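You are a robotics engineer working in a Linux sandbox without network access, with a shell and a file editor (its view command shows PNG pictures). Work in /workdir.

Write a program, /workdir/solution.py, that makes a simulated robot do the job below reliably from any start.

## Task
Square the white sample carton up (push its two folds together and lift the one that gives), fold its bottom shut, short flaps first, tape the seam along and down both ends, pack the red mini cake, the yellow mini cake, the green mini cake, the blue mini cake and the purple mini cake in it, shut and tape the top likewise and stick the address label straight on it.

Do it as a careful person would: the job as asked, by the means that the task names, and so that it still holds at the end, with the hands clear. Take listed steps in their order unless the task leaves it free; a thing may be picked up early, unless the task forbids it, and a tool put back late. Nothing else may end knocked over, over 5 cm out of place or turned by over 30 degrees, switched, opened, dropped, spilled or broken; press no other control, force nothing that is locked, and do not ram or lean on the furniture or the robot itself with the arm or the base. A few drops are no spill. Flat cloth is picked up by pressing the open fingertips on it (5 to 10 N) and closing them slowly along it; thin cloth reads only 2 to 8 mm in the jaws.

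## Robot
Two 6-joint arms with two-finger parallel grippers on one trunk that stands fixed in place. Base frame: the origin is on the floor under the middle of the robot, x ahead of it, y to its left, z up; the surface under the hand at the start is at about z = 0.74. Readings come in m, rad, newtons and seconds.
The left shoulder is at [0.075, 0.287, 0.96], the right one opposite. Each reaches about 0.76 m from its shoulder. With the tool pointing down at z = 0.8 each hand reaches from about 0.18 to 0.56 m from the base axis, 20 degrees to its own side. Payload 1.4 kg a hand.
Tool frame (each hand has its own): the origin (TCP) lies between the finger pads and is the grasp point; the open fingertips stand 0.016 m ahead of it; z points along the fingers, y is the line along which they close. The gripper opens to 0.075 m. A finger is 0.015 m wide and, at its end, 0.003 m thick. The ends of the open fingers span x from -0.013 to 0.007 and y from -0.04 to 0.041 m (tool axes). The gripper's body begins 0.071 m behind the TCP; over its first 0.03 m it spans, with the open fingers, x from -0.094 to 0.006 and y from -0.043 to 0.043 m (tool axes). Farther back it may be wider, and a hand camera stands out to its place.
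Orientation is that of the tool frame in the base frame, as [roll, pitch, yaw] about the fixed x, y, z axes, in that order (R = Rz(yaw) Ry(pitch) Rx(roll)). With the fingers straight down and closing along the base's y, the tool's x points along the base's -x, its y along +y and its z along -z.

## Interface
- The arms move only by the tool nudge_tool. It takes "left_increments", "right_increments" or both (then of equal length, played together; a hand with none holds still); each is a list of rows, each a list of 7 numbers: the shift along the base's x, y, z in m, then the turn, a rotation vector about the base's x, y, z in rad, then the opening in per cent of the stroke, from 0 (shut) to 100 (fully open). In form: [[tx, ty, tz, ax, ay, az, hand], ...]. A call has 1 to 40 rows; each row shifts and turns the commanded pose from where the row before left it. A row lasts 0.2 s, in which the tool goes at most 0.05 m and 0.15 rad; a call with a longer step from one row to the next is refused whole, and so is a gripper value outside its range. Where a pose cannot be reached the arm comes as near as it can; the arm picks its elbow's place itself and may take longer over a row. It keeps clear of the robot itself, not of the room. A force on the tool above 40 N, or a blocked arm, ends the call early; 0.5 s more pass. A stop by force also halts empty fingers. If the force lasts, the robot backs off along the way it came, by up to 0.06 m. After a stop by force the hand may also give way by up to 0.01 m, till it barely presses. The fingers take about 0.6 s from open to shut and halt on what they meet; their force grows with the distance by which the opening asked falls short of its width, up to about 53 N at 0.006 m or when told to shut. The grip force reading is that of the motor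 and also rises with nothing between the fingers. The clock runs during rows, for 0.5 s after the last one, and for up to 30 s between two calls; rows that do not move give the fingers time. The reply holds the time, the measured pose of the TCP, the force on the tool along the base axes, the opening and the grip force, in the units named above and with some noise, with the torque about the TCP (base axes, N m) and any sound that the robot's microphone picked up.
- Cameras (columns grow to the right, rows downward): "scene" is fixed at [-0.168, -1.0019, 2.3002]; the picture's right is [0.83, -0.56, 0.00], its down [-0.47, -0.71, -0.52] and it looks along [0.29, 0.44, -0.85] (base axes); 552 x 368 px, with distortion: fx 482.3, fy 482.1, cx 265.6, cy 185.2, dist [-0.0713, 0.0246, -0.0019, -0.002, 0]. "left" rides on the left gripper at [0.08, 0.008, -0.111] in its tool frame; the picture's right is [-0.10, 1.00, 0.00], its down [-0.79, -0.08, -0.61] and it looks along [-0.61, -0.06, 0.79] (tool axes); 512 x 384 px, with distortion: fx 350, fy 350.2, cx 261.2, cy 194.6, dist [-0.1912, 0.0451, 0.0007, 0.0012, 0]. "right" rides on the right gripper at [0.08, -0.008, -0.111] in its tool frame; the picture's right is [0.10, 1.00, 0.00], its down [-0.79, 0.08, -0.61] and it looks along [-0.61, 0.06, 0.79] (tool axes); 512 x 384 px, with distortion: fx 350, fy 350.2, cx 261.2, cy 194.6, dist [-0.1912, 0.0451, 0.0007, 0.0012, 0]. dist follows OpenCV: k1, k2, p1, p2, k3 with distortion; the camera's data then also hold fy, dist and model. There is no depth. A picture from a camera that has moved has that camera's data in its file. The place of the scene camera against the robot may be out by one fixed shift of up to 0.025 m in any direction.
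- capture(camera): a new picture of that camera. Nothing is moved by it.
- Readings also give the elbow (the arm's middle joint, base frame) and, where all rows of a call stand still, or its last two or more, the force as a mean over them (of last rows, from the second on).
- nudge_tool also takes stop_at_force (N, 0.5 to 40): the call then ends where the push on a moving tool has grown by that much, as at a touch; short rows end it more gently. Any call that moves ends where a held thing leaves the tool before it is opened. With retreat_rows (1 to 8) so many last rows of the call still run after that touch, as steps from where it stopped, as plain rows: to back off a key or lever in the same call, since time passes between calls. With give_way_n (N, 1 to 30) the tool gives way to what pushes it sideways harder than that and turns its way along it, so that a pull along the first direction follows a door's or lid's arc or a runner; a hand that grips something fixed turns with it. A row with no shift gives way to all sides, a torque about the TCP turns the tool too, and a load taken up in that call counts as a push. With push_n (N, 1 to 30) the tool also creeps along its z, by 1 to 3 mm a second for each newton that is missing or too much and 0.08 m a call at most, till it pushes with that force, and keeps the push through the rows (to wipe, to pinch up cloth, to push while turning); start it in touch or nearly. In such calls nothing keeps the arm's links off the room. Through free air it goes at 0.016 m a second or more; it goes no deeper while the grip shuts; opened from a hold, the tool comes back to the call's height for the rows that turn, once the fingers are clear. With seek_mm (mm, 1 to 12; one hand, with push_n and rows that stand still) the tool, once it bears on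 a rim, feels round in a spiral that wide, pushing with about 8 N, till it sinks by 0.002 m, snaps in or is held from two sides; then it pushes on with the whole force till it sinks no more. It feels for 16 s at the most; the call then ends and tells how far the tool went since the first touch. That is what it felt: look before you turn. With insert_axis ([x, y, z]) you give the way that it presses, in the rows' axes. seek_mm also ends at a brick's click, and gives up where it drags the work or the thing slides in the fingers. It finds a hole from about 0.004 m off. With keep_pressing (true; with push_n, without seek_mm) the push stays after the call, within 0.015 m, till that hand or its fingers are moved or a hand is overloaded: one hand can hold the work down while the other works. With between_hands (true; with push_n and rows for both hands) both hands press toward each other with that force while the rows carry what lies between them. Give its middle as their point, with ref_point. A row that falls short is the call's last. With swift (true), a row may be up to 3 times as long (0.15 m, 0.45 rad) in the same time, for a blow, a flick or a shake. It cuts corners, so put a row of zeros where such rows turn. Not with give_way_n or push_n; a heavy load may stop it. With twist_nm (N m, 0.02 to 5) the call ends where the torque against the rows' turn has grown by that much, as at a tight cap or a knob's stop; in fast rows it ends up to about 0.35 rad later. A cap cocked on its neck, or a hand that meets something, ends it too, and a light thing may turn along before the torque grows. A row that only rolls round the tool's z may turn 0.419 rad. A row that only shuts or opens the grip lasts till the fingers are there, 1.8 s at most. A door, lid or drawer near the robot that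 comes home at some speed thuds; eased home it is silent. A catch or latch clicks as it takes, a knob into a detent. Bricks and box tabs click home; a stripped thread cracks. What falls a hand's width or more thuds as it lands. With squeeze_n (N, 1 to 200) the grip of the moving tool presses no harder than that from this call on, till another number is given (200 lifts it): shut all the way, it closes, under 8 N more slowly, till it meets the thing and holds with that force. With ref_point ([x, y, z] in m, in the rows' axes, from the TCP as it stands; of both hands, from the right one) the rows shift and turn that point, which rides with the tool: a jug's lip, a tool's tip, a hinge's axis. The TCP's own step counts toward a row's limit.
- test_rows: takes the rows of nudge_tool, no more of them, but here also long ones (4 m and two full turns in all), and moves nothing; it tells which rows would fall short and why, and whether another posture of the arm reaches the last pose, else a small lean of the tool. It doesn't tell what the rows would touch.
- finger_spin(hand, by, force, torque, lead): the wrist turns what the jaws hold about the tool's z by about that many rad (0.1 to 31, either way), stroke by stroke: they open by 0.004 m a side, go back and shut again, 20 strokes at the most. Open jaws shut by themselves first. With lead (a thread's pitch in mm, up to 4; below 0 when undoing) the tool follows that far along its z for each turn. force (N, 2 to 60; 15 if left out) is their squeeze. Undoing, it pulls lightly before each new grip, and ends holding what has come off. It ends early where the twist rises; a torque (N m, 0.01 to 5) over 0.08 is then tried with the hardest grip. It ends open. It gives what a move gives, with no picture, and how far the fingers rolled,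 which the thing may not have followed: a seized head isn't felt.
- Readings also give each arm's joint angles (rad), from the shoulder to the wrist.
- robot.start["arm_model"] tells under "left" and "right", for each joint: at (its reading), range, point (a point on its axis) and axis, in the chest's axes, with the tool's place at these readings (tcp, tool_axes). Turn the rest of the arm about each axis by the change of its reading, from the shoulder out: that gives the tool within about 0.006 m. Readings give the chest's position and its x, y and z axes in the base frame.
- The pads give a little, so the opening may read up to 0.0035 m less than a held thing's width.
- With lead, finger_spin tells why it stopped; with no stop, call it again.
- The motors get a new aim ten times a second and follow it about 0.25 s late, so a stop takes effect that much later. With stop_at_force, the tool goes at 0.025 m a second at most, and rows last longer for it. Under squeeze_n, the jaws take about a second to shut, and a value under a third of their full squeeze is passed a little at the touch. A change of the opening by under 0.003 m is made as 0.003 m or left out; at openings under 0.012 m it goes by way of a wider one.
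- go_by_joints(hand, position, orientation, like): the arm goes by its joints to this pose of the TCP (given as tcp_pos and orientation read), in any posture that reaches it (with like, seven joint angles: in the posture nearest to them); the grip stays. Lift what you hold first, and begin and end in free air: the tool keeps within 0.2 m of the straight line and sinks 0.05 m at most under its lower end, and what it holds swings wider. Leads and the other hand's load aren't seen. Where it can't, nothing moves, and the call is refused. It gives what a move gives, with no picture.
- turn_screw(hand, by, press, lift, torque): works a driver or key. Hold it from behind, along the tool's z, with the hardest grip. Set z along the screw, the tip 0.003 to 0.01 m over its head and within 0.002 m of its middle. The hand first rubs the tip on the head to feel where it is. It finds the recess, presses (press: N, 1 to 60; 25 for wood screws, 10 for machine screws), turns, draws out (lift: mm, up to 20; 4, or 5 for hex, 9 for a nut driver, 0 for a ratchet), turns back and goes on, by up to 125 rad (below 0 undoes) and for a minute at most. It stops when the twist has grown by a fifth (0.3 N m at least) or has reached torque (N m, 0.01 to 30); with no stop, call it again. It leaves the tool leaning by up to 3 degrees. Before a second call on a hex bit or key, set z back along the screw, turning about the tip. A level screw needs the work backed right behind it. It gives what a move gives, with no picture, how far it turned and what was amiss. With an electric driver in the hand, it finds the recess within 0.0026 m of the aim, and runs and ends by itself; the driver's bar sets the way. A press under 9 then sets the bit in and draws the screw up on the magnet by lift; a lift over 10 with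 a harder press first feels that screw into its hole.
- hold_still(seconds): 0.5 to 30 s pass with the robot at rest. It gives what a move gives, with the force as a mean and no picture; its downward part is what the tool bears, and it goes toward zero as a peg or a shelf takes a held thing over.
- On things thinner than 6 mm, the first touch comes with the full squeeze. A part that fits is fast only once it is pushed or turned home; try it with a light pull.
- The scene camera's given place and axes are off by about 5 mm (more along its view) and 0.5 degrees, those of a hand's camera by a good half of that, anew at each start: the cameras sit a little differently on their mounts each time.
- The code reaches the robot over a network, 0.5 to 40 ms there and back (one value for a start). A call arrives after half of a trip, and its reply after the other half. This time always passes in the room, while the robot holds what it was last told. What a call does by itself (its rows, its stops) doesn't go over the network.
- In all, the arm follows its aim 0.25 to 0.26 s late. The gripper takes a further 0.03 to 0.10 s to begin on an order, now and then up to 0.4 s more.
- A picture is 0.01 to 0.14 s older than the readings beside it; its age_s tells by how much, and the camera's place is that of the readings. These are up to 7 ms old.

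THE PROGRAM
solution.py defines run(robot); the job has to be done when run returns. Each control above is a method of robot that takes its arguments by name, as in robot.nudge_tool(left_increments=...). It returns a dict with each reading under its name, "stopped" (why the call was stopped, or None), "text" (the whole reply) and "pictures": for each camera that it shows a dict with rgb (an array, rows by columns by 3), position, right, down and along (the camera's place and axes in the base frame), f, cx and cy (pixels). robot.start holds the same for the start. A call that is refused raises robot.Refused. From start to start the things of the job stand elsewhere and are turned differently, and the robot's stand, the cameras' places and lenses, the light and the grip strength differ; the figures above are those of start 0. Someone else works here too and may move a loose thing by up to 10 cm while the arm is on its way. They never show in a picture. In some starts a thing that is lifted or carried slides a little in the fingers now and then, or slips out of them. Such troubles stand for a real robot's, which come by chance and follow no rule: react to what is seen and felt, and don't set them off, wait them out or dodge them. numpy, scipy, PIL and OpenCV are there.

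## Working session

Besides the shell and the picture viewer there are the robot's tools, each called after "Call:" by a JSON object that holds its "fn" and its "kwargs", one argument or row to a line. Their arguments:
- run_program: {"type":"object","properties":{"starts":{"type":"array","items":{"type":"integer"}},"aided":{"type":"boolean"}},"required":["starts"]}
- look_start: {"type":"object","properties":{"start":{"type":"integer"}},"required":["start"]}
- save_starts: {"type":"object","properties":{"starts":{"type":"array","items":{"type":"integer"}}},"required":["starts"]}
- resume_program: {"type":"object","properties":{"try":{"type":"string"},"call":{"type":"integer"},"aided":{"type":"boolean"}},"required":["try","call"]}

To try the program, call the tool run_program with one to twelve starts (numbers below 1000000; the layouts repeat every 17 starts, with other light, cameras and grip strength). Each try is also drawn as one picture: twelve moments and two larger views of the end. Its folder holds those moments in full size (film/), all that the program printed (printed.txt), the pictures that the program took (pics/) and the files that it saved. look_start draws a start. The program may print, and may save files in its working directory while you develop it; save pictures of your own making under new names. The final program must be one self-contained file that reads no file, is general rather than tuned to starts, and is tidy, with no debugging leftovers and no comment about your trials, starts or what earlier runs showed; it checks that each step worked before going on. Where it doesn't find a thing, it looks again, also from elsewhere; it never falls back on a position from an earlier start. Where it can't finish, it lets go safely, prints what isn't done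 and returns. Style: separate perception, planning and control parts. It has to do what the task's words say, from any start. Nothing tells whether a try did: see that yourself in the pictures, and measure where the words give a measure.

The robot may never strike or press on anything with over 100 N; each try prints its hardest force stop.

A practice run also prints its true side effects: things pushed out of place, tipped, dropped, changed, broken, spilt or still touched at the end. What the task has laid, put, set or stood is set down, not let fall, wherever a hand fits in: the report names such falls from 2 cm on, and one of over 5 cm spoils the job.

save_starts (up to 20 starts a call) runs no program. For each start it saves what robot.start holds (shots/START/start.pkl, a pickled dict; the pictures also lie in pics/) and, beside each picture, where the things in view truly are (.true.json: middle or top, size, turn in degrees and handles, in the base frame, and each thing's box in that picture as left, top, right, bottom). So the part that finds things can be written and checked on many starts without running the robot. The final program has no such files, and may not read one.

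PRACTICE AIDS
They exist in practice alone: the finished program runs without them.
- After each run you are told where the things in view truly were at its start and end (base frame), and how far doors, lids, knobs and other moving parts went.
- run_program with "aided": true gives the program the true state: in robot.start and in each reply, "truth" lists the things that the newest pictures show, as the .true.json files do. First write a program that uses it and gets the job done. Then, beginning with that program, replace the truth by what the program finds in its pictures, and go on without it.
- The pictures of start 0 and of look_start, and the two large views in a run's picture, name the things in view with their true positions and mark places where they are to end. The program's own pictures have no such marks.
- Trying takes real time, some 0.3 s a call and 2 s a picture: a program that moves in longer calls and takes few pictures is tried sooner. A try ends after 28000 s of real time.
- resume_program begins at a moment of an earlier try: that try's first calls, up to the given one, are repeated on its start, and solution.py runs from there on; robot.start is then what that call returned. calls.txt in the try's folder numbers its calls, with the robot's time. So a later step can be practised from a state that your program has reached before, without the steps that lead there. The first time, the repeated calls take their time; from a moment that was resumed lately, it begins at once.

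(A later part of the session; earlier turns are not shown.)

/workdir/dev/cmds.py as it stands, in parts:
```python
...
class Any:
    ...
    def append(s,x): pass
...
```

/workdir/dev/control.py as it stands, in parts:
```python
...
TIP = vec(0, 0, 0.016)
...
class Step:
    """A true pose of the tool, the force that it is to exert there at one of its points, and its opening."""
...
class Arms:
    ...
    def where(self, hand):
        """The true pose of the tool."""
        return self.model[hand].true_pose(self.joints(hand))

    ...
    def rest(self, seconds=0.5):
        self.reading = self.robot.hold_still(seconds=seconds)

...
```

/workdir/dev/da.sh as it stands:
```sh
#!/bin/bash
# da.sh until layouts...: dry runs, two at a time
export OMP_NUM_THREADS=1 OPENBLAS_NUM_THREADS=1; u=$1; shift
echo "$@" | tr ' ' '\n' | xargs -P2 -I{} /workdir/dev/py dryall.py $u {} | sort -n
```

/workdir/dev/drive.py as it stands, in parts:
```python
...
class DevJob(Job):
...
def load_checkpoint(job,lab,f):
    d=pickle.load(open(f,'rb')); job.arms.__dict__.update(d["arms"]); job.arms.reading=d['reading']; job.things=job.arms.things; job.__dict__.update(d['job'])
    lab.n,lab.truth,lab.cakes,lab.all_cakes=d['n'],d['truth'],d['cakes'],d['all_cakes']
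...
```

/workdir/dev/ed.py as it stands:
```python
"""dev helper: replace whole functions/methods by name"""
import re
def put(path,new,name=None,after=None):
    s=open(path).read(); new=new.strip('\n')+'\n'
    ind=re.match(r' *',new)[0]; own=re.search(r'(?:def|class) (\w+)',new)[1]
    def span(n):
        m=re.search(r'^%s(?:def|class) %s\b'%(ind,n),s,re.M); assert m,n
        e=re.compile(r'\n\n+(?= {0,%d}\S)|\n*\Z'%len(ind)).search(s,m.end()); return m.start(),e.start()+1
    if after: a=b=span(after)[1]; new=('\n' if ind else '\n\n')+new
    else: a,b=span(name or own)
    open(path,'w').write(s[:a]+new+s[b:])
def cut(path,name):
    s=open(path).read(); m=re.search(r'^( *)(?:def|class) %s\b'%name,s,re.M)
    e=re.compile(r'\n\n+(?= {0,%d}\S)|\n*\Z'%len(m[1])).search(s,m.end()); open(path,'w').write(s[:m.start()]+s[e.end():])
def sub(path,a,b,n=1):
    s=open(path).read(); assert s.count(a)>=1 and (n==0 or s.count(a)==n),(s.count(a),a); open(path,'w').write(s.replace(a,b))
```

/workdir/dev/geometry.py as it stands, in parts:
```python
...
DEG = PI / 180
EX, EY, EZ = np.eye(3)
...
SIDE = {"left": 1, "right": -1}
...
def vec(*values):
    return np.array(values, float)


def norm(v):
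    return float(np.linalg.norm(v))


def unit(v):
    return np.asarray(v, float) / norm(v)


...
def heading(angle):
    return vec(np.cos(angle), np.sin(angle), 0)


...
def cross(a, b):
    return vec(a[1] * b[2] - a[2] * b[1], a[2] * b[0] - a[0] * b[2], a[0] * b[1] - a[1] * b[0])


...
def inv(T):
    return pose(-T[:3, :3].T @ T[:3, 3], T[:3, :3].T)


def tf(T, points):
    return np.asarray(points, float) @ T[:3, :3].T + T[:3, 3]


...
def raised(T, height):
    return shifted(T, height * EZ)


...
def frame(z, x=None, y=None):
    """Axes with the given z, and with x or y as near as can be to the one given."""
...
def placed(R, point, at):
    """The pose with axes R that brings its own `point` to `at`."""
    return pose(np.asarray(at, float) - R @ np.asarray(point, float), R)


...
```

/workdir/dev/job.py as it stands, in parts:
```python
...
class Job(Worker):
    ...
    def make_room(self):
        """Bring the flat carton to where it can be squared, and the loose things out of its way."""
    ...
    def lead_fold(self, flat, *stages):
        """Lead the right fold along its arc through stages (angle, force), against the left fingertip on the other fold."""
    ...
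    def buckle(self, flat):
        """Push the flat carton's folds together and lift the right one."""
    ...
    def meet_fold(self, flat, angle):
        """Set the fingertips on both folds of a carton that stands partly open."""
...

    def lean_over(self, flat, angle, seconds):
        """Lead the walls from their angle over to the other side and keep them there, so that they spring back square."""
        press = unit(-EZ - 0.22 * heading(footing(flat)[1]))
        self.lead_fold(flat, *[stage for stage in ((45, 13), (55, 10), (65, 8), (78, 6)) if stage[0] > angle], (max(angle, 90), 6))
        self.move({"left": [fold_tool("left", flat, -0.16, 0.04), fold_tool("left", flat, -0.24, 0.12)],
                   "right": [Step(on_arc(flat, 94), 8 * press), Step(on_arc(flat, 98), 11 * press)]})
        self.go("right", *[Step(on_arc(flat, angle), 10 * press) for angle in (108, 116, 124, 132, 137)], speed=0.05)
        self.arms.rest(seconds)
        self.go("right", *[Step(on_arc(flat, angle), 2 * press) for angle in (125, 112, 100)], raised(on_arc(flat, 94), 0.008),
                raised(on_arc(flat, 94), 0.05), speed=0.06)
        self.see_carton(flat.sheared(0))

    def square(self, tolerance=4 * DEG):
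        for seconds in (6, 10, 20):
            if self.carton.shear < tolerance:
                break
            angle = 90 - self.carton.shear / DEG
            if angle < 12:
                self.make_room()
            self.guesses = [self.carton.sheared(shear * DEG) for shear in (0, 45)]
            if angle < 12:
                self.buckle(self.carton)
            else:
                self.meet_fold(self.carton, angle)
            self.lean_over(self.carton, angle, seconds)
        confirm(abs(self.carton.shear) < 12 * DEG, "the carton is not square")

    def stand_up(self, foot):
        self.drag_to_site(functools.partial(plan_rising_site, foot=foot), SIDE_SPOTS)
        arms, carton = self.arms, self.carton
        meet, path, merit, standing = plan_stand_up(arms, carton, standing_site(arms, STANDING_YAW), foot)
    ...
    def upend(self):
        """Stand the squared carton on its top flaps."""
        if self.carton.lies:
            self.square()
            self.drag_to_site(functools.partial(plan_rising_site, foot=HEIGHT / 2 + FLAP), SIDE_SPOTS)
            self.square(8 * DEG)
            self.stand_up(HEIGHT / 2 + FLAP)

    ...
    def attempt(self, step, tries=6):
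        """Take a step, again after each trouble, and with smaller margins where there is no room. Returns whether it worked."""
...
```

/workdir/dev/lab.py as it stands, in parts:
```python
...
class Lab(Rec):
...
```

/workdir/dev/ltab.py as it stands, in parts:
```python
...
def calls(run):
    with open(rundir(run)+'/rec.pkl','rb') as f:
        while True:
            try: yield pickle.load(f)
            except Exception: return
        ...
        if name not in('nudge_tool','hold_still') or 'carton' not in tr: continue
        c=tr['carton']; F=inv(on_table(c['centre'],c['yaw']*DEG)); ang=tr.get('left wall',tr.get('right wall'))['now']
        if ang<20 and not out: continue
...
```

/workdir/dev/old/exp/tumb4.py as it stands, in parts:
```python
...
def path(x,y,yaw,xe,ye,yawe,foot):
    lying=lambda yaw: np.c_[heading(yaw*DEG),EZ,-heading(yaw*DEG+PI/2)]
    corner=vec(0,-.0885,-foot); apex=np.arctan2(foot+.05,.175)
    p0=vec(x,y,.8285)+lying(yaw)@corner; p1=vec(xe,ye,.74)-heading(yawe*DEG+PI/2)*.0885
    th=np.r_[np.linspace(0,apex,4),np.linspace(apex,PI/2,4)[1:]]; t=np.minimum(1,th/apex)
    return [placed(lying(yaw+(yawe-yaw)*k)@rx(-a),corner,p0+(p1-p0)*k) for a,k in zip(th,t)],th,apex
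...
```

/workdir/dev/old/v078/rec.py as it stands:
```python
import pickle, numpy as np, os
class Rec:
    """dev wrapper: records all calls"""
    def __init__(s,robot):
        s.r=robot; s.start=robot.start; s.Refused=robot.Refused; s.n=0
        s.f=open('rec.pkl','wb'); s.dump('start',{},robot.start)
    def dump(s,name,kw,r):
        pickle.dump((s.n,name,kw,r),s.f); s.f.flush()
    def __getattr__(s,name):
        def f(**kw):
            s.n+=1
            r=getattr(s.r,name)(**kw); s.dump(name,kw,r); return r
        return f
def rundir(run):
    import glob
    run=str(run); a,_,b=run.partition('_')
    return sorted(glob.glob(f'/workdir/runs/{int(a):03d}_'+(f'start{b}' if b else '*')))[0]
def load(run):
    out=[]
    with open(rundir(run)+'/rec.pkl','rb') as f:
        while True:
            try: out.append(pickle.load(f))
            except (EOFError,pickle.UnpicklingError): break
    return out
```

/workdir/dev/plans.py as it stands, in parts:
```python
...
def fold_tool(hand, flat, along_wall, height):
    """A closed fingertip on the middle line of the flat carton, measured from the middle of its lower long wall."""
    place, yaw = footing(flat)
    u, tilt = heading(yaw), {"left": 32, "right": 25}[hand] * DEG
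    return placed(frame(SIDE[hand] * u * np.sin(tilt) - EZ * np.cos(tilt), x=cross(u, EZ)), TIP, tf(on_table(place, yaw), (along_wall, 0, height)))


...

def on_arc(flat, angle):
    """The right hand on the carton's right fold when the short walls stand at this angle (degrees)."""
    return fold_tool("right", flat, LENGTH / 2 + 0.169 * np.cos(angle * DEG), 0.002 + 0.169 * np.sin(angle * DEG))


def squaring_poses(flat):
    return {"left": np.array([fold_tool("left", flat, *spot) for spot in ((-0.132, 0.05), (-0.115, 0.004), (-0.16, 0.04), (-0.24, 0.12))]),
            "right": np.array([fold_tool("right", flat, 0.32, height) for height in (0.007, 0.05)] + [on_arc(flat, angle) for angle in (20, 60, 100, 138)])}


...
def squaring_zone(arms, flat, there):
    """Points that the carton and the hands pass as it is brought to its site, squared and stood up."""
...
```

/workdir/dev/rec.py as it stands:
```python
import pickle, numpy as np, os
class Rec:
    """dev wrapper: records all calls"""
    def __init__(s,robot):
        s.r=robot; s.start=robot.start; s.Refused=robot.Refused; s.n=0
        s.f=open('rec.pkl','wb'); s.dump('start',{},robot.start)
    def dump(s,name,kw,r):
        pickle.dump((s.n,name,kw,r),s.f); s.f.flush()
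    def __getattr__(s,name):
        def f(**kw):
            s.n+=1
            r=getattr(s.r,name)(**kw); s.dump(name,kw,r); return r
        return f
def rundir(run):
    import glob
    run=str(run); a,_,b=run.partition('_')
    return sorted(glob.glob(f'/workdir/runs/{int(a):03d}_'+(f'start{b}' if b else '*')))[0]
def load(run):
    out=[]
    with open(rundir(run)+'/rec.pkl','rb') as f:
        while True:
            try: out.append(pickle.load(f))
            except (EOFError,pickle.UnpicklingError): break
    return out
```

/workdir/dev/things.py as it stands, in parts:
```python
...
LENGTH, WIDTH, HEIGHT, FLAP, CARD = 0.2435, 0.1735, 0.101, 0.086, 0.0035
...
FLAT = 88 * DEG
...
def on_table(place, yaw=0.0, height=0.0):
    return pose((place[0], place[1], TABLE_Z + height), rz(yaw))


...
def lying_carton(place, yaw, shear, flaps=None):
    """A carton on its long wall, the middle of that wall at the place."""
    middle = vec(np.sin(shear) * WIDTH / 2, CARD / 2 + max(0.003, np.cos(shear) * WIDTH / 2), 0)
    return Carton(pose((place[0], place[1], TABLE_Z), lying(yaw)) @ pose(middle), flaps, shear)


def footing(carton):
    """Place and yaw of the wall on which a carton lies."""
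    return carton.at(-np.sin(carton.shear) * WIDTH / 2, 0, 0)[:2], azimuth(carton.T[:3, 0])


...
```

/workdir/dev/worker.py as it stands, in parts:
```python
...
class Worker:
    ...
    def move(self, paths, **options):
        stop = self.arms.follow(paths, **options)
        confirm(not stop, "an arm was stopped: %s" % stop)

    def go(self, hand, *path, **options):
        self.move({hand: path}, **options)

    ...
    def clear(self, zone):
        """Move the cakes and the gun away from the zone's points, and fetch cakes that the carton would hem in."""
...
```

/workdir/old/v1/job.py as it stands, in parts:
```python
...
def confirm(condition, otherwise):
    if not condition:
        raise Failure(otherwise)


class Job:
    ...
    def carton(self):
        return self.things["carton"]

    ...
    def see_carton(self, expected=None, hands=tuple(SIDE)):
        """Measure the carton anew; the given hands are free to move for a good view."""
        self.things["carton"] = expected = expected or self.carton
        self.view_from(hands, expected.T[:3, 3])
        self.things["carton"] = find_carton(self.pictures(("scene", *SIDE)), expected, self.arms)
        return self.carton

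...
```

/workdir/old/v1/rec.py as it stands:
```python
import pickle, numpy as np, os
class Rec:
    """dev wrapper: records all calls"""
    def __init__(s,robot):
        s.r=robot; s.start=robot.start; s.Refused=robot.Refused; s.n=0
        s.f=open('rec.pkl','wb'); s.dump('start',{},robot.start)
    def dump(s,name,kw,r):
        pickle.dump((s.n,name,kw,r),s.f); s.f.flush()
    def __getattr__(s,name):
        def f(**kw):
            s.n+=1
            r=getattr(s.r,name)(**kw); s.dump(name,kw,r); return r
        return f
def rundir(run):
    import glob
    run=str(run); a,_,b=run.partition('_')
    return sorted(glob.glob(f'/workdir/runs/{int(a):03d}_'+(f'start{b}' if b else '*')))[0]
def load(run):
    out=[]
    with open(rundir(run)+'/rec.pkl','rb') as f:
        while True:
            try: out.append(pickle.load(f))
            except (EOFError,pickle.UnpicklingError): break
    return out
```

```bash
cd /workdir/dev; export OMP_NUM_THREADS=1 OPENBLAS_NUM_THREADS=1; sed -i "s/tr.get('left wall',tr.get('right wall'))/tr.get('left wall',tr.get('right wall',{'now':2}))/" ltab.py; ./py ltab.py $(ls -d ../runs/08[7-9]* ../runs/090* | sed 's/.*\/0*//; s/start//' | tail -n +4)
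```

```text
87_295 107 (0.38 -0.16 -101)  36: -8, -3  92:  0, -3  98: -0, -4 135: 16,-14 135: 16,-14
87_296 75 (0.45 -0.19 -94)  36:-10, -2  94: -1, -4[2] 100: -1, -4[2] 135: 14,-15[2] 135: 15,-15
87_297 120 (0.38 -0.25 -97)  37:-10, -4  94: -2, -4[2] 100: -1, -5[2] 135:  9,-10[2] 135:  9,-10[2]
87_298 91 (0.43 -0.22 -101)  38:-10, -4  94:  0, -4 100:  0, -5 135: 13,-13 135: 13,-13
87_300 115 (0.40 -0.23 -97)  36: -9, -3  95:  0, -2 101:  1, -4 135: 12,-11 135: 12,-11
87_302 132 (0.47 -0.14 -86)  35: -9, -4  95:  1, -3 100:  1, -5 135: 17,-17[2] 135: 16,-17[2]
87_304 110 (0.37 -0.19 -102)  37:-10, -2  93: -0, -3  99: -0, -4 135: 12,-13[2] 135: 12,-13[2]
88_305 129 (0.40 -0.25 -97)  31:-10, -3  96:  1, -3 101:  2, -5 135: 13,-12 135: 13,-12
88_306 97 (0.36 -0.15 -78)  32:-11, -3  96: -1, -4 101: -0, -5 135: 10,-11 135: 10,-11
88_307 90 (0.45 -0.15 -96)  37:-10, -2  95:  1, -1 101:  1, -3 135: 15,-13 135: 14,-13
88_308 75 (0.44 -0.21 -100)  38: -9, -3  94:  2, -2 101:  2, -4 135: 17,-15[-3] 135: 17,-15[-3]
88_309 105 (0.40 -0.20 -104)  36: -7, -3  93:  2, -4 100:  2, -4 135: 18,-16[-2] 135: 18,-16[-2]
88_310 124 (0.43 -0.20 -90)  37: -5, -4  95:  5, -3[2] 101:  5, -5[2] 135: 16,-12[3] 135: 16,-12[3]
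88_311 114 (0.43 -0.19 -99)  37:-11, -3  93: -2, -4 100: -2, -5 135: 15,-17[-2] 135: 15,-17[-2]
88_312 108 (0.40 -0.16 -101)  36: -8, -2  94:  0, -2 100:  1, -3[2] 135: 17,-14 135: 17,-14
88_316 124 (0.41 -0.25 -100)  38: -7, -2  94:  2, -2  99:  2, -5 135: 16,-14 135: 16,-14
88_318 142 (0.40 -0.16 -87)  34:-10, -2  95: -1, -2 101: -1, -3 135: 16,-16[-6] 135: 16,-16[-6]
88_320 110 (0.45 -0.15 -88)  36: -9, -1  95:  2, -0 102:  2, -3 135: 14,-11[4] 135: 14,-11[4]
88_323 87 (0.35 -0.16 -85)  36:-12, -4  94: -2, -4 100: -2, -5 135:  9,-12 135:  9,-12
89_324 89 (0.45 -0.15 -97)  36:-10, -3  95: -0, -3 100: -0, -3 135: 15,-14 135: 15,-14
89_325 77 (0.44 -0.21 -98)  37:-10, -2  95: -0, -2 101:  0, -4 135: 15,-14 135: 14,-14
89_326 107 (0.40 -0.21 -103)  37:-17, -3  93: -6, -3  99: -6, -4 135:  8,-15 135:  7,-14
89_327 127 (0.41 -0.20 -90)  40: -6, -6  95:  4, -3 101:  4, -5 135: 15,-12 135: 15,-11
89_328 115 (0.43 -0.19 -100)  37:-12, -3  94: -1, -2 100: -2, -4 135: 16,-17[-2] 135: 16,-16[-2]
89_330 74 (0.45 -0.19 -94)  35:-11, -2  95: -0, -3 101: -1, -4 135: 12,-13 135: 12,-13
89_331 127 (0.38 -0.26 -94)  34:-10, -2  94: -1, -3[2] 100: -1, -4[2] 135: 10,-11 135: 10,-11
89_332 92 (0.43 -0.22 -101)  36: -9, -3  94:  0, -3[2] 101:  0, -4[2] 135: 15,-14 135: 14,-14
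89_334 137 (0.40 -0.25 -100)  37:-11, -2  94: -0, -2 100: -0, -3 135: 12,-12 135: 13,-12
89_335 140 (0.40 -0.15 -89)  36:-10, -4  95: -1, -4 101: -1, -5 135:  9,-12 135:  9,-12
89_336 203 (0.47 -0.15 -85)  32: -9, -3  95:  1, -3[2] 101:  2, -5 135: -1, -3[19] 135:  0, -3[18]
89_337 106 (0.45 -0.14 -88)  37:-10, -2  96:  0, -1 101:  0, -4 135: 15,-13 135: 15,-13
90_338 109 (0.38 -0.19 -103)  37:-10, -3  93: -1, -2  99: -1, -3 135: 12,-13 135: 13,-13
90_339 118 (0.41 -0.24 -96)  33: -8, -5  94:  1, -5[2]  99:  1, -6[2] 135:  9,-11[8] 135: 10,-10[7]
90_340 89 (0.36 -0.16 -85)  37:-11, -3  94: -1, -3 101: -1, -5 135: -0, -2[4] 135: -0, -2[4]
90_341 92 (0.45 -0.15 -95)  37: -9, -4  96:  1, -3  99:  4,-18  66: -7,-52[-168]  66: -8,-52[-168]
90_342 85 (0.43 -0.21 -99)  36: -8, -1  95:  1, -2 101:  1, -3[2] 135: 17,-15 135: 16,-14
90_345 115 (0.42 -0.19 -99)  36:-11, -3  94: -2, -3 100: -1, -5 135: 15,-17[-2] 135: 15,-17[-2]
90_346 112 (0.40 -0.16 -102)  35: -7, -2  94:  2, -2 100:  2, -4 135: 20,-17[-3] 135: 21,-18[-4]
90_347 92 (0.45 -0.19 -94)  36:-10, -3  95: -1, -3 101: -1, -4 135: 14,-14 135: 14,-14
90_350 105 (0.41 -0.25 -100)  38: -6, -3  96:  3, -2[2] 101:  3, -4[2] 135: 14,-12 135: 14,-12
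90_351 146 (0.41 -0.25 -100)  37:-10, -2  94: -1, -2[2] 100:  1, -3 135: 12,-12 135: 12,-12
90_352 143 (0.40 -0.15 -87)  35:-11, -3  94: -2, -4 100: -2, -5 135: 10,-11[2] 135:  9,-11[2]
90_353 130 (0.47 -0.15 -90)  39: -8, -4  95:  2, -2 101:  2, -4 135: 17,-15 135: 17,-15
```

```bash
cd /workdir/dev; export OMP_NUM_THREADS=1 OPENBLAS_NUM_THREADS=1; cat lab.py; cat > rp.py <<'E'
"""begin(robot,'90_341',ck,N): a DevJob from checkpoint ck whose calls up to N are served from the record"""
from drive import *
from rec import load, rundir
class Replay:
    def __init__(s,robot,calls): s.robot,s.calls,s.start,s.Refused=robot,calls,robot.start,robot.Refused
    def __getattr__(s,name):
        def f(**kw):
            if not s.calls: return getattr(s.robot,name)(**kw)
            n,nm,k,r=s.calls.pop(0); assert nm==name,(n,nm,name); return r
        return f
def begin(robot,run,ck,N):
    f=glob.glob(rundir(run)+'/ck_%03d_*'%ck)[0]
    lab=Lab(Replay(robot,[c for c in load(run) if ck<c[0]<=N]))
    class S: start=pickle.load(open(f,'rb'))['reading']
    job=DevJob(S); job.arms.robot=lab; load_checkpoint(job,lab,f); return job
E
cat > xl.py <<'E'
from rp import *
import plans as P
def state(job):
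    tr=job.arms.robot.truth; c=tr['carton']; F=inv(on_table(c['centre'],c['yaw']*DEG)); ang=tr.get('left wall',tr.get('right wall'))['now']
    p=tf(F@job.arms.where('right'),TIP)-vec(LENGTH/2+WIDTH*np.cos(ang*DEG),0,CARD/2+WIDTH*np.sin(ang*DEG))
    return '%.0f:%.1f,%.1f[%d]'%(ang,p[0]*1000,p[2]*1000,c['centre'][1]*1000)
def run(robot,tilts=((90,25),(135,25)),run='90_341',ck=81,N=92):
    job=begin(robot,run,ck,N); flat=job.carton; job.buckle(flat); u=heading(footing(flat)[1]); out=[]
    def arc(flat,angle):
        t=np.interp(angle,*zip(*tilts))*DEG
        return placed(frame(-u*np.sin(t)-EZ*np.cos(t),x=cross(u,EZ)),TIP,tf(P.on_arc(flat,angle),TIP))
    J.on_arc=arc; press=unit(-EZ-.22*u)
    job.lead_fold(flat,(45,13),(55,10),(65,8),(78,6),(90,6)); out.append(state(job))
    job.move({"left":[fold_tool("left",flat,-0.16,0.04),fold_tool("left",flat,-0.24,0.12)],"right":[Step(arc(flat,94),8*press),Step(arc(flat,98),11*press)]}); out.append(state(job))
    for a in (103,108,112,116,120,124,128,132,137):
        job.go('right',Step(arc(flat,a),10*press),speed=.05); out.append(state(job))
    print(*out)
E
cat > ../solution.py <<'E'
import sys
sys.path.insert(0,'/workdir/dev')
import xl
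def run(robot): xl.run(robot)
E
```

```text
"""dev harness: recording, truth, checkpoints"""
import pickle, json, os, sys, traceback
from survey import *
from rec import Rec, rundir, load
np.set_printoptions(precision=3,suppress=True,linewidth=200)
LOG=[None]
def log(*a):
    if LOG[0] is None: LOG[0]=open('log.txt','w')
    print(*a,file=LOG[0],flush=True)
class Lab(Rec):
    def __init__(s,robot):
        s.truth={}; s.cakes=[]; s.all_cakes={}; super().__init__(robot)
    def dump(s,name,kw,r):
        super().dump(name,kw,r)
        for l in r.get('text','').split('\n'):
            if l and not l.startswith(('left_','right_','time','chest','taken','stops so far')) and 'joints allow' not in l: log('TEXT',s.n,l)
        ck=[t for t in r.get('truth',[]) if t['name']=='mini cake']
        if ck: s.cakes=ck
        s.all_cakes.update({tuple(np.round(t['centre'],2)):t for t in ck})
        for t in r.get('truth',[]): t['n']=s.n
        if r.get('heard'): log('HEARD',s.n,r['heard'])
        s.now={t['name'].replace('white sample ','').replace('carton ',''):t for t in r.get('truth',[])}
        s.truth.update(s.now)
    def angles(s):
        return ' '.join('%s=%.1f'%(''.join(w[0] if w!='back' else 'k' for w in k.split()),t['now']) for k,t in sorted(s.now.items()) if 'now' in t and (t['now']!=0 or 'wall' in k))
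    def state(s):
        c=s.now.get('carton',{})
        return '[%d] %s %s yaw %s tilt %s'%(s.n,s.angles(),c.get('centre'),c.get('yaw'),c.get('tilt'))
def save(name,arms,**extra):
    r=arms.robot
    pickle.dump(dict(n=r.n,model=arms.model,aim=arms.aim,goal=arms.goal,truth=r.truth,cakes=r.cakes,reading={k:v for k,v in arms.reading.items() if k!='pictures'},extra=extra),open('ck_%s.pkl'%name,'wb'))
    print('ck',name,r.n); log('ck',name,r.n)
def restore(robot,run,name):
    r=Lab(robot)
    if name=='survey':
        a=Arms(r); v,sc,m=pickle.load(open(rundir(run)+'/survey.pkl','rb')); a.aim={h:forward(h,PARK[h]) for h in SIDE}; a.adopt(m); r.n=51
        for _,_,_,x in load(run)[:53]:
            r.truth.update({t['name'].replace('white sample ','').replace('carton ',''):t for t in x.get('truth',[])})
        return r,a,{}
    d=pickle.load(open(rundir(run)+'/ck_%s.pkl'%name,'rb'))
    class Stub: start=d['reading']
    a=Arms(Stub); a.robot=r; a.model,a.aim,a.goal=d['model'],d['aim'],d['goal']; r.n=d['n']; r.truth={**d['truth'],**r.truth}; r.cakes=d['cakes']
    return r,a,d['extra']
def tip(T): return tf(T,TIP)
def camera_pose(arms,hand,eye,target,up):
    """tool pose that puts the camera at eye looking at target"""
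    s=SIDE[hand]; C=pose((.08,.008*s,-.111),frame(vec(-.61,-.06*s,.79),x=vec(-.1*s,1,0)))
    return pose(eye,frame(np.asarray(target)-eye,y=up))@inv(C)
def aim_camera(arms,hand,eye,target):
    c=[camera_pose(arms,hand,np.asarray(eye,float),np.asarray(target,float),expm(unit(np.asarray(target)-eye)*a)@vec(.3,.2,1)) for a in np.arange(0,6.28,.2)]
    T=max(c,key=arms.model[hand].margin); return T,arms.model[hand].margin(T)
def shot(arms,hand,eye,target,views):
    T,m=aim_camera(arms,hand,eye,target)
    if m<.02: log('no view',eye,m); return
    arms.jump(hand,arms.model[hand].joints_for(T)); arms.rest(); views.append(arms.look(hand)); pickle.dump(views,open('views.pkl','wb'))
```

Call:
{"fn": "resume_program", "kwargs": {
  "try": "090_start341",
  "call": 92,
  "aided": true
}}

```text
start 341: the program ran to its end; ended at 151 s after 11 calls; force stops 0; side effects: so carton left is still touched; so carton right is still touched; picture: runs/091_start341/film.png
truly, at the start (base frame, m): white sample carton middle [0.523, -0.15, 0.742], turned -87.0 degrees; mini cake middle [0.572, 0.283, 0.76], turned 4.0 degrees; white sample carton inside top [0.479, -0.153, 0.828], turned -87.0 degrees; mini cake middle [0.436, 0.159, 0.76], turned -23.0 degrees; mini cake middle [0.446, 0.062, 0.76], turned -95.0 degrees; mini cake middle [0.595, 0.198, 0.76], turned -27.0 degrees; mini cake middle [0.588, 0.034, 0.76], turned -5.0 degrees; address label middle [0.712, 0.004, 0.815], turned -69.0 degrees; white sample carton left bottom flap middle [0.431, -0.12, 0.749], turned to 0.0 degrees (shut 90.0, open 0.0); white sample carton front bottom flap middle [0.429, -0.156, 0.742], turned to 0.0 degrees (shut 90.0, open 0.0); white sample carton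 left wall middle [0.521, -0.115, 0.749], turned to 2.0 degrees (shut 90.0, open 0.0); white sample carton back bottom flap middle [0.439, -0.325, 0.752], turned to 0.0 degrees (shut 90.0, open 0.0); white sample carton right bottom flap middle [0.445, -0.36, 0.745], turned to -0.0 degrees (shut 90.0, open 0.0); white sample carton back wall middle [0.532, -0.32, 0.752], turned to 178.0 degrees (shut 90.0, open 0.0); white sample carton left top flap middle [0.611, -0.11, 0.749], turned to 0.0 degrees (shut 90.0, open 0.0); white sample carton front top flap middle [0.617, -0.145, 0.742], turned to 0.0 degrees (shut 90.0, open 0.0)
truly, at the end (base frame, m): white sample carton middle [0.461, 0.006, 0.742], turned -94.0 degrees; mini cake middle [0.572, 0.283, 0.76], turned 4.0 degrees; white sample carton inside top [0.416, 0.009, 0.828], turned -94.0 degrees; mini cake middle [0.432, 0.2, 0.76], turned -8.0 degrees; mini cake middle [0.461, 0.155, 0.76], turned -109.0 degrees; mini cake middle [0.595, 0.198, 0.76], turned -27.0 degrees; mini cake middle [0.521, 0.151, 0.76], turned 98.0 degrees; address label middle [0.712, 0.004, 0.815], turned -69.0 degrees; white sample carton left wall middle [0.467, 0.098, 0.824], turned to 70.0 degrees (shut 90.0, open 0.0); white sample carton right wall middle [0.45, -0.145, 0.823], turned to 70.0 degrees (shut 90.0, open 0.0); white sample carton left bottom flap middle [0.378, 0.104, 0.824], turned to 0.0 degrees (shut 90.0, open 0.0); white sample carton left top flap middle [0.557, 0.092, 0.824], turned to 0.0 degrees (shut 90.0, open 0.0); white sample carton right bottom flap middle [0.361, -0.138, 0.823], turned to -0.0 degrees (shut 90.0, open 0.0); white sample carton right top flap middle [0.54, -0.151, 0.823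], turned to -0.0 degrees (shut 90.0, open 0.0); white sample carton back wall middle [0.457, -0.052, 0.905], turned to 110.0 degrees (shut 90.0, open 0.0); white sample carton back bottom flap middle [0.363, -0.046, 0.905], turned to 0.0 degrees (shut 90.0, open 0.0)
truly, parts that move: white sample carton left bottom flap turns from 90 (shut) to 0 (open) degrees: 0 at the start, 0 to 0 on the way, 0 at the end; white sample carton front bottom flap turns from 90 (shut) to 0 (open) degrees: 0 at the start, 0 to 0 on the way, 0 at the end; white sample carton left wall turns from 90 (shut) to 0 (open) degrees: 2 at the start, 2 to 101.8 on the way, 70 at the end; white sample carton back bottom flap turns from 90 (shut) to 0 (open) degrees: 0 at the start, 0 to 0 on the way, 0 at the end; white sample carton right bottom flap turns from 90 (shut) to 0 (open) degrees: -0 at the start, -0 to -0 on the way, -0 at the end; white sample carton back wall turns from 90 (shut) to 0 (open) degrees: 178 at the start, 78.2 to 178 on the way, 110 at the end; white sample carton left top flap turns from 90 (shut) to 0 (open) degrees: 0 at the start, 0 to 0 on the way, 0 at the end; white sample carton front top flap turns from 90 (shut) to 0 (open) degrees: 0 at the start, 0 to 0 on the way, 0 at the end
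96:1.6,-2.4[-151] 102:1.3,-3.7[-151] 100:4.2,-22.1[-140] 69:-4.4,-22.3[-45] 69:-5.7,-25.4[-37] 69:-6.2,-31.2[-27] 69:-6.8,-36.8[-17] 69:-6.8,-44.0[-8] 70:-6.5,-50.7[0] 69:-6.6,-52.2[6] 70:-7.5,-52.3[6]
```

```bash
cd /workdir; sed -i 's/xl.run(robot.*/xl.run(robot,((65,25),(90,12),(110,0),(135,-10)))/' solution.py; cat solution.py
```

```text
import sys
sys.path.insert(0,'/workdir/dev')
import xl
def run(robot): xl.run(robot,((65,25),(90,12),(110,0),(135,-10)))
```

Call:
{"fn": "resume_program", "kwargs": {
  "try": "090_start341",
  "call": 92,
  "aided": true
}}

```text
start 341: the program ran to its end; ended at 151 s after 11 calls; force stops 0; side effects: so carton right is still touched; picture: runs/092_start341/film.png
truly, at the start (base frame, m): white sample carton middle [0.523, -0.15, 0.742], turned -87.0 degrees; mini cake middle [0.572, 0.283, 0.76], turned 4.0 degrees; white sample carton inside top [0.479, -0.153, 0.828], turned -87.0 degrees; mini cake middle [0.436, 0.159, 0.76], turned -23.0 degrees; mini cake middle [0.446, 0.062, 0.76], turned -95.0 degrees; mini cake middle [0.595, 0.198, 0.76], turned -27.0 degrees; mini cake middle [0.588, 0.034, 0.76], turned -5.0 degrees; address label middle [0.712, 0.004, 0.815], turned -69.0 degrees; white sample carton left bottom flap middle [0.431, -0.12, 0.749], turned to 0.0 degrees (shut 90.0, open 0.0); white sample carton front bottom flap middle [0.429, -0.156, 0.742], turned to 0.0 degrees (shut 90.0, open 0.0); white sample carton left wall middle [0.521, -0.115, 0.749], turned to 2.0 degrees (shut 90.0, open 0.0); white sample carton back bottom flap middle [0.439, -0.325, 0.752], turned to 0.0 degrees (shut 90.0, open 0.0); white sample carton right bottom flap middle [0.445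, -0.36, 0.745], turned to -0.0 degrees (shut 90.0, open 0.0); white sample carton back wall middle [0.532, -0.32, 0.752], turned to 178.0 degrees (shut 90.0, open 0.0); white sample carton left top flap middle [0.611, -0.11, 0.749], turned to 0.0 degrees (shut 90.0, open 0.0); white sample carton front top flap middle [0.617, -0.145, 0.742], turned to 0.0 degrees (shut 90.0, open 0.0)
truly, at the end (base frame, m): white sample carton middle [0.451, -0.151, 0.742], turned -95.0 degrees; mini cake middle [0.572, 0.283, 0.76], turned 4.0 degrees; white sample carton inside top [0.406, -0.147, 0.828], turned -95.0 degrees; mini cake middle [0.436, 0.159, 0.76], turned -23.0 degrees; mini cake middle [0.446, 0.062, 0.76], turned -95.0 degrees; mini cake middle [0.595, 0.198, 0.76], turned -27.0 degrees; mini cake middle [0.515, 0.1, 0.76], turned 100.0 degrees; address label middle [0.712, 0.004, 0.815], turned -69.0 degrees; white sample carton left wall middle [0.467, 0.029, 0.802], turned to 135.0 degrees (shut 90.0, open 0.0); white sample carton right wall middle [0.445, -0.212, 0.805], turned to 135.0 degrees (shut 90.0, open 0.0); white sample carton back wall middle [0.462, -0.032, 0.865], turned to 45.0 degrees (shut 90.0, open 0.0); white sample carton left bottom flap middle [0.378, 0.037, 0.802], turned to 0.0 degrees (shut 90.0, open 0.0); white sample carton right bottom flap middle [0.356, -0.204, 0.805], turned to -0.0 degrees (shut 90.0, open 0.0); white sample carton right top flap middle [0.535, -0.22, 0.805], turned to -0.0 degrees (shut 90.0, open 0.0); white sample carton left top flap middle [0.557, 0.021, 0.803], turned to 0.8 degrees (shut 90.0, open 0.0); white sample carton back bottom flap middle [0.368, -0.023, 0.865], turned to 0.0 degrees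 (shut 90.0, open 0.0)
truly, parts that move: white sample carton left bottom flap turns from 90 (shut) to 0 (open) degrees: 0 at the start, 0 to 0 on the way, 0 at the end; white sample carton front bottom flap turns from 90 (shut) to 0 (open) degrees: 0 at the start, 0 to 0 on the way, 0 at the end; white sample carton left wall turns from 90 (shut) to 0 (open) degrees: 2 at the start, 2 to 135 on the way, 135 at the end; white sample carton back bottom flap turns from 90 (shut) to 0 (open) degrees: 0 at the start, 0 to 0 on the way, 0 at the end; white sample carton right bottom flap turns from 90 (shut) to 0 (open) degrees: -0 at the start, -0 to -0 on the way, -0 at the end; white sample carton back wall turns from 90 (shut) to 0 (open) degrees: 178 at the start, 45 to 178 on the way, 45 at the end; white sample carton left top flap turns from 90 (shut) to 0 (open) degrees: 0 at the start, 0 to 0.8 on the way, 0.8 at the end; white sample carton front top flap turns from 90 (shut) to 0 (open) degrees: 0 at the start, 0 to 0 on the way, 0 at the end
98:1.8,-2.8[-151] 104:1.0,-2.6[-151] 109:2.2,-1.7[-151] 117:3.2,-1.7[-151] 120:2.6,-1.2[-151] 126:3.5,-0.5[-151] 130:3.3,0.2[-151] 135:4.5,1.3[-151] 135:2.0,0.7[-151] 135:0.5,0.3[-151] 135:-0.3,-0.2[-151]
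```

```bash
cd /workdir/dev; export OMP_NUM_THREADS=1 OPENBLAS_NUM_THREADS=1; ./da.sh upend 0 1 2 3 4 5 6 7 8 9 10 11 12 13 14 15 16 2>&1 | sort -n > /tmp/before.txt; cat > /tmp/e.py <<'E'
from ed import *
put('plans.py','''
def fold_tool(hand, flat, along_wall, height, tilt=None):
    """A closed fingertip on the middle line of the flat carton, measured from the middle of its lower long wall, and tilted toward it (degrees)."""
    place, yaw = footing(flat)
    u, tilt = heading(yaw), ({"left": 32, "right": 25}[hand] if tilt is None else tilt) * DEG
    return placed(frame(SIDE[hand] * u * np.sin(tilt) - EZ * np.cos(tilt), x=cross(u, EZ)), TIP, tf(on_table(place, yaw), (along_wall, 0, height)))
''')
put('plans.py','''
def on_arc(flat, angle):
    """The right hand on the carton's right fold when the short walls stand at this angle (degrees). It turns with them to stay in the groove."""
    return fold_tool("right", flat, LENGTH / 2 + 0.169 * np.cos(angle * DEG), 0.002 + 0.169 * np.sin(angle * DEG),
                     np.interp(angle, (65, 90, 110, 135), (25, 12, 0, -6)))
''')
sub('plans.py','(20, 60, 100, 138)','(20, 60, 100, 112, 134)')
put('job.py','''
    def on_fold(self, flat, least=0.145):
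        radius = norm(tf(self.arms.where("right"), TIP) - tf(on_table(*footing(flat)), (LENGTH / 2, 0, 0)))
        confirm(radius > least, "the fingertip has slipped off the fold")
''')
put('job.py','''
    def lean_over(self, flat, angle, seconds):
        """Lead the walls from their angle over to the other side and keep them there, so that they spring back square."""
        press = unit(-EZ - 0.22 * heading(footing(flat)[1]))
        self.lead_fold(flat, *[stage for stage in ((45, 13), (55, 10), (65, 8), (78, 6)) if stage[0] > angle], (max(angle, 88), 6))
        self.move({"left": [fold_tool("left", flat, -0.16, 0.04), fold_tool("left", flat, -0.24, 0.12)],
                   "right": [Step(on_arc(flat, 92), 8 * press), Step(on_arc(flat, 96), 11 * press)]})
        for angles in ((104,), (112, 120, 127, 133)):
            self.on_fold(flat, 0.158)
            self.go("right", *[Step(on_arc(flat, angle), 10 * press) for angle in angles], speed=0.05)
        self.arms.rest(seconds)
        self.go("right", *[Step(on_arc(flat, angle), 2 * press) for angle in (125, 112, 100)], raised(on_arc(flat, 94), 0.008),
                raised(on_arc(flat, 94), 0.05), speed=0.06)
        self.see_carton()
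''')
put('job.py','''
    def square(self, tolerance=4 * DEG):
        for seconds in (6, 10, 20):
            if self.carton.shear < tolerance:
                break
            angle = 90 - self.carton.shear / DEG
            if angle < 12:
                self.make_room()
            else:
                self.clear(squaring_zone(self.arms, self.carton, self.carton))
            self.guesses = [lying_carton(*footing(self.carton), shear) for shear in (0, 45 * DEG, FLAT)]
            if angle < 12:
                self.buckle(self.carton)
            else:
                self.meet_fold(self.carton, angle)
            self.lean_over(self.carton, angle, seconds)
        confirm(abs(self.carton.shear) < 12 * DEG, "the carton is not square")
''')
E
./py /tmp/e.py; ./da.sh upend 0 1 2 3 4 5 6 7 8 9 10 11 12 13 14 15 16 2>&1 | sort -n > /tmp/after.txt; paste -d'\n' /tmp/before.txt /tmp/after.txt | uniq | cut -c1-200; cat dry.py | head -90
```

```text
0 gun [ 0.4  -0.65] 4 carton [ 0.36 -0.23] -110 104s upend: square the carton 0.04; square the carton 0.04
1 gun [ 0.61 -0.53] -3 carton [ 0.53 -0.15] -87 93s 
1 gun [ 0.61 -0.53] -3 carton [ 0.53 -0.15] -87 94s 
2 gun [ 0.57 -0.62] 36 carton [ 0.43 -0.16] -62 80s 
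2 gun [ 0.57 -0.62] 36 carton [ 0.43 -0.16] -62 81s 
3 gun [ 0.46 -0.62] 13 carton [ 0.37 -0.21] -87 128s 
4 gun [ 0.47 -0.61] 8 carton [ 0.48 -0.23] -90 125s 
4 gun [ 0.47 -0.61] 8 carton [ 0.48 -0.23] -90 126s 
5 gun [ 0.6  -0.64] -17 carton [ 0.55 -0.24] -110 118s upend: drag the carton 0.07
6 gun [ 0.36 -0.56] 5 carton [ 0.38 -0.14] -96 118s 
6 gun [ 0.36 -0.56] 5 carton [ 0.38 -0.14] -96 119s 
7 gun [ 0.59 -0.58] 13 carton [ 0.46 -0.19] -88 95s 
8 gun [ 0.37 -0.71] -4 carton [ 0.4  -0.33] -112 132s 
9 gun [ 0.49 -0.68] 4 carton [ 0.41 -0.23] -82 97s 
10 gun [ 0.47 -0.68] 41 carton [ 0.43 -0.29] -46 98s 
11 gun [ 0.51 -0.68] 17 carton [ 0.56 -0.27] -116 135s 
11 gun [ 0.51 -0.68] 17 carton [ 0.56 -0.27] -116 136s 
12 gun [ 0.44 -0.74] 6 carton [ 0.45 -0.32] -94 140s 
12 gun [ 0.44 -0.74] 6 carton [ 0.45 -0.32] -94 141s 
13 gun [ 0.56 -0.57] 4 carton [ 0.47 -0.19] -48 118s 
13 gun [ 0.56 -0.57] 4 carton [ 0.47 -0.19] -48 119s 
14 gun [ 0.61 -0.47] 11 carton [ 0.5  -0.12] -71 97s upend: stand the carton up 0.07; stand the carton up 0.07
15 gun [ 0.51 -0.54] 1 carton [ 0.31 -0.2 ] -96 114s 
16 gun [ 0.52 -0.68] -1 carton [ 0.49 -0.29] -87 128s upend: square the carton 0.07; square the carton 0.07
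16 gun [ 0.52 -0.68] -1 carton [ 0.49 -0.29] -87 129s upend: square the carton 0.07; square the carton 0.07
"""dry run of the job against an ideal robot and world: python dry.py LAYOUT|CHECKPOINT [until] [noise]"""
from drive import *
import drive, lab
class Dry:
    class Refused(Exception): pass
    def __init__(s,start):
        s.r={k:v for k,v in start.items() if k!='truth'}; s.r['pictures']=pickle.load(open('/workdir/shots/3/start.pkl','rb'))['pictures']; s.start=s.r; s.t=0; s.n=0
        s.T={h:forward(h,np.delete(s.r[h+'_joint angles'],2)) for h in SIDE}; s.truth={}; s.cakes=[]; s.all_cakes={}
    def reply(s):
        r=dict(s.r); r['stopped']=None; r['text']=''; r['time']=s.t; s.n+=1
        for h in SIDE:
            r[h+'_joint angles']=np.insert(inverse(h,s.T[h]),2,0); r[h+'_tcp_pos']=s.T[h][:3,3]; r[h+'_orientation']=Rotation.from_matrix(s.T[h][:3,:3]).as_euler('xyz')
        return r
    def nudge_tool(s,**k):
        n=0
        for h in SIDE:
            for row in k.get(h+'_increments',[]):
                assert norm(row[:3])<=.05 and norm(row[3:6])<=.15, row
                s.T[h]=moved(s.T[h],np.array(row[:6]))
            n=max(n,len(k.get(h+'_increments',[])))
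        s.t+=n*.2+.5; return s.reply()
    def go_by_joints(s,hand,position,orientation,like=None):
        s.T[hand]=pose(position,Rotation.from_euler('xyz',orientation).as_matrix()); s.t+=2; return s.reply()
    def hold_still(s,seconds): s.t+=seconds; return s.reply()
    def capture(s,camera): return s.reply()
class DryJob(Job):
    noise=0
    def jitter(s,c):
        return c.moved_to(turned(shifted(c.T,np.r_[s.rnd.normal(0,s.noise*.01,2),0]),rz(s.rnd.normal(0,s.noise*3*DEG)),c.T[:3,3]))
    def look(s,hands,on_wood=None): s.arms.rest(); s.pics+=len(hands); return []
    def is_taped(s):
        if s.carton.shut:
            s.view_from(["right"], s.carton.at(END, 0, 0.02), 0.33, s.carton.T[:3, :3] @ vec(-0.75, 0.3, -0.6))
            J.require(unit(tf(s.arms.aimed('right'),(.08,0,-.111))-s.carton.at(END,0,TOP))@s.carton.T[:3,0]-.2,'wall view')
        return False
    def is_labelled(s): return False
    def hold_long_flaps(s):
        if os.environ.get('Q'): print('sight posture',s.arms.posture('right').round(2),s.arms.posture('left').round(2))
        super().hold_long_flaps()
def dry(what,until=None,noise=0.,seed=0,verbose=True):
    os.makedirs('/workdir/tmp/dry',exist_ok=True); os.chdir('/workdir/tmp/dry')
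    W.find_carton=lambda guesses,ev: guesses[0] if sys._getframe(2).f_code.co_name in('make_room','slide_to','hold_long_flaps','pack') else job.jitter(guesses[0])
    W.find=lambda t,*a,**k:t; W.likeness=W.stays=J.share=J.shows_label=lambda *a:1; W.handle_outline=lambda *a:np.ones(3); W.find_moved=lambda *a:{}; J.holds=lambda *a:True; J.edge_fit=lambda *a:1; J.seam_offset=lambda *a:0*EX; J.find_nose=lambda n,g,e: n.moved_to(n.T@pose(g[:3,3]+job.noise*job.rnd.normal(0,.006)*EX,ry((1+job.noise*job.rnd.normal(0,3))*DEG))@pose(-g[:3,3]))
    J.confirm=W.confirm=lambda *a: None
    low=[]
    def require(merit,what):
        if merit<float(os.environ.get("LOW",.1)): low.append('%s %.2f'%(what,merit))
    import search, plans
    J.require=W.require=search.require=plans.require=require
    Arms.where=lambda s,h: s.aimed(h) if h in s.goal else s.model[h].true_pose(s.joints(h))
    Arms.width=lambda s,h: .022 if h in job.loads and job.loads[h][0]=='gun' else .05
    if isinstance(what,str):
        d=Dry(pickle.load(open(what,'rb'))['reading']); job=DryJob(d); load_checkpoint(job,d,what); d.T=dict(job.arms.aim)
    else:
        d=Dry(pickle.load(open('/workdir/shots/3/start.pkl','rb'))); job=DryJob(d); job.things.update(what); job.stage=1; job.arms.swing({h:[PARK[h]] for h in SIDE})
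    job.noise,job.rnd,job.pics=noise,np.random.default_rng(seed),0; out=[]
    for name,(_,f) in list(zip(NAMES+['home'],job.steps()+[(0,job.return_gun)]))[job.stage:NAMES.index(until)+1 if until else None]:
        t,c=d.t,time.time(); del low[:]
        try: f()
        except Exception as e:
            if verbose: traceback.print_exc()
            out.append('%s FAILED %r %s %s'%(name,e,low,[x.name for x in traceback.extract_tb(e.__traceback__)[1:]])); print(out[-1]) if verbose else 0; break
        if low: out.append('%s: %s'%(name,'; '.join(low)))
        if verbose: print('%-9s %4.0fs cpu %.1f %s'%(name,d.t-t,time.time()-c,'; '.join(low)),flush=True)
    return job,out,d.t
def layout(k): return pickle.load(open('/workdir/tmp/lay_%d.pkl'%(k%17),'rb'))
if __name__=='__main__':
    a=sys.argv[1:]+[None]*3
    job,_,t=dry(layout(int(a[0])) if a[0].isdigit() else a[0],a[1] if a[1]!='-' else None,float(a[2] or 0)); print('total %.0f s, %d pictures'%(t,job.pics))
```

```bash
cd /workdir/dev; cat > xr.py <<'E'
from rp import *
import plans as P
def run(robot,run='90_341',ck=81,N=92):
    job=begin(robot,run,ck,N); flat=job.carton; job.limit=3
    def step():
        J.on_arc=P.on_arc
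        if job.retry: return job.upend()
        J.on_arc=lambda flat,a: fold_tool("right", flat, LENGTH / 2 + 0.169 * np.cos(a * DEG), 0.002 + 0.169 * np.sin(a * DEG))
        job.guesses=[lying_carton(*footing(flat),s) for s in (0,45*DEG,FLAT)]
        job.buckle(flat); job.lean_over(flat,2,6)
    try: print(job.attempt(step))
    except Stop: print('stop')
E
printf "import sys\nsys.path.insert(0,'/workdir/dev')\nimport xr\ndef run(robot): xr.run(robot)\n" > ../solution.py
```

```text
(no output)
```

Call:
{"fn": "resume_program", "kwargs": {
  "try": "090_start341",
  "call": 92,
  "aided": true
}}

```text
start 341: the program ran to its end; ended at 335 s after 130 calls; force stops 1, the hardest at 40 N; side effects: so carton left is still touched; picture: runs/093_start341/film.png
truly, at the start (base frame, m): white sample carton middle [0.523, -0.15, 0.742], turned -87.0 degrees; mini cake middle [0.572, 0.283, 0.76], turned 4.0 degrees; white sample carton inside top [0.479, -0.153, 0.828], turned -87.0 degrees; mini cake middle [0.436, 0.159, 0.76], turned -23.0 degrees; mini cake middle [0.446, 0.062, 0.76], turned -95.0 degrees; mini cake middle [0.595, 0.198, 0.76], turned -27.0 degrees; mini cake middle [0.588, 0.034, 0.76], turned -5.0 degrees; address label middle [0.712, 0.004, 0.815], turned -69.0 degrees; white sample carton left bottom flap middle [0.431, -0.12, 0.749], turned to 0.0 degrees (shut 90.0, open 0.0); white sample carton front bottom flap middle [0.429, -0.156, 0.742], turned to 0.0 degrees (shut 90.0, open 0.0); white sample carton left wall middle [0.521, -0.115, 0.749], turned to 2.0 degrees (shut 90.0, open 0.0); white sample carton back bottom flap middle [0.439, -0.325, 0.752], turned to 0.0 degrees (shut 90.0, open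 0.0); white sample carton right bottom flap middle [0.445, -0.36, 0.745], turned to -0.0 degrees (shut 90.0, open 0.0); white sample carton back wall middle [0.532, -0.32, 0.752], turned to 178.0 degrees (shut 90.0, open 0.0); white sample carton left top flap middle [0.611, -0.11, 0.749], turned to 0.0 degrees (shut 90.0, open 0.0); white sample carton front top flap middle [0.617, -0.145, 0.742], turned to 0.0 degrees (shut 90.0, open 0.0)
truly, at the end (base frame, m): white sample carton middle [0.444, -0.151, 0.747], turned -92.0 degrees; mini cake middle [0.572, 0.283, 0.76], turned 4.0 degrees; white sample carton inside top [0.399, -0.154, 0.834], turned -92.0 degrees; mini cake middle [0.392, 0.191, 0.76], turned -13.0 degrees; mini cake middle [0.491, 0.198, 0.76], turned 131.0 degrees; mini cake middle [0.595, 0.198, 0.76], turned -27.0 degrees; mini cake middle [0.418, 0.274, 0.76], turned 132.0 degrees; address label middle [0.712, 0.004, 0.815], turned -69.0 degrees; white sample carton back wall middle [0.44, -0.306, 0.822], turned to 152.8 degrees (shut 90.0, open 0.0); white sample carton left wall middle [0.445, -0.108, 0.792], turned to 27.2 degrees (shut 90.0, open 0.0); white sample carton back bottom flap middle [0.346, -0.303, 0.822], turned to 0.0 degrees (shut 90.0, open 0.0); white sample carton back top flap middle [0.533, -0.308, 0.822], turned to 0.0 degrees (shut 90.0, open 0.0); white sample carton left bottom flap middle [0.355, -0.105, 0.792], turned to 0.0 degrees (shut 90.0, open 0.0); white sample carton left top flap middle [0.535, -0.11, 0.792], turned to 0.0 degrees (shut 90.0, open 0.0); white sample carton right top flap middle [0.528, -0.352, 0.777], turned to -0.0 degrees (shut 90.0, open 0.0); white sample carton front bottom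 flap middle [0.35, -0.149, 0.747], turned to 0.0 degrees (shut 90.0, open 0.0)
truly, parts that move: white sample carton left bottom flap turns from 90 (shut) to 0 (open) degrees: 0 at the start, 0 to 0 on the way, 0 at the end; white sample carton front bottom flap turns from 90 (shut) to 0 (open) degrees: 0 at the start, 0 to 0 on the way, 0 at the end; white sample carton left wall turns from 90 (shut) to 0 (open) degrees: 2 at the start, 2 to 99.4 on the way, 27.2 at the end; white sample carton back bottom flap turns from 90 (shut) to 0 (open) degrees: 0 at the start, 0 to 0 on the way, 0 at the end; white sample carton right bottom flap turns from 90 (shut) to 0 (open) degrees: -0 at the start, -0 to -0 on the way, -0 at the end; white sample carton back wall turns from 90 (shut) to 0 (open) degrees: 178 at the start, 80.6 to 178 on the way, 152.8 at the end; white sample carton left top flap turns from 90 (shut) to 0 (open) degrees: 0 at the start, 0 to 0 on the way, 0 at the end; white sample carton front top flap turns from 90 (shut) to 0 (open) degrees: 0 at the start, 0 to 0 on the way, 0 at the end
Trouble: the fingertip has slipped off the fold.
Trouble: the yellow cake is not in the hand.
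Trouble: the fingertip has slipped off the fold.
stop
```

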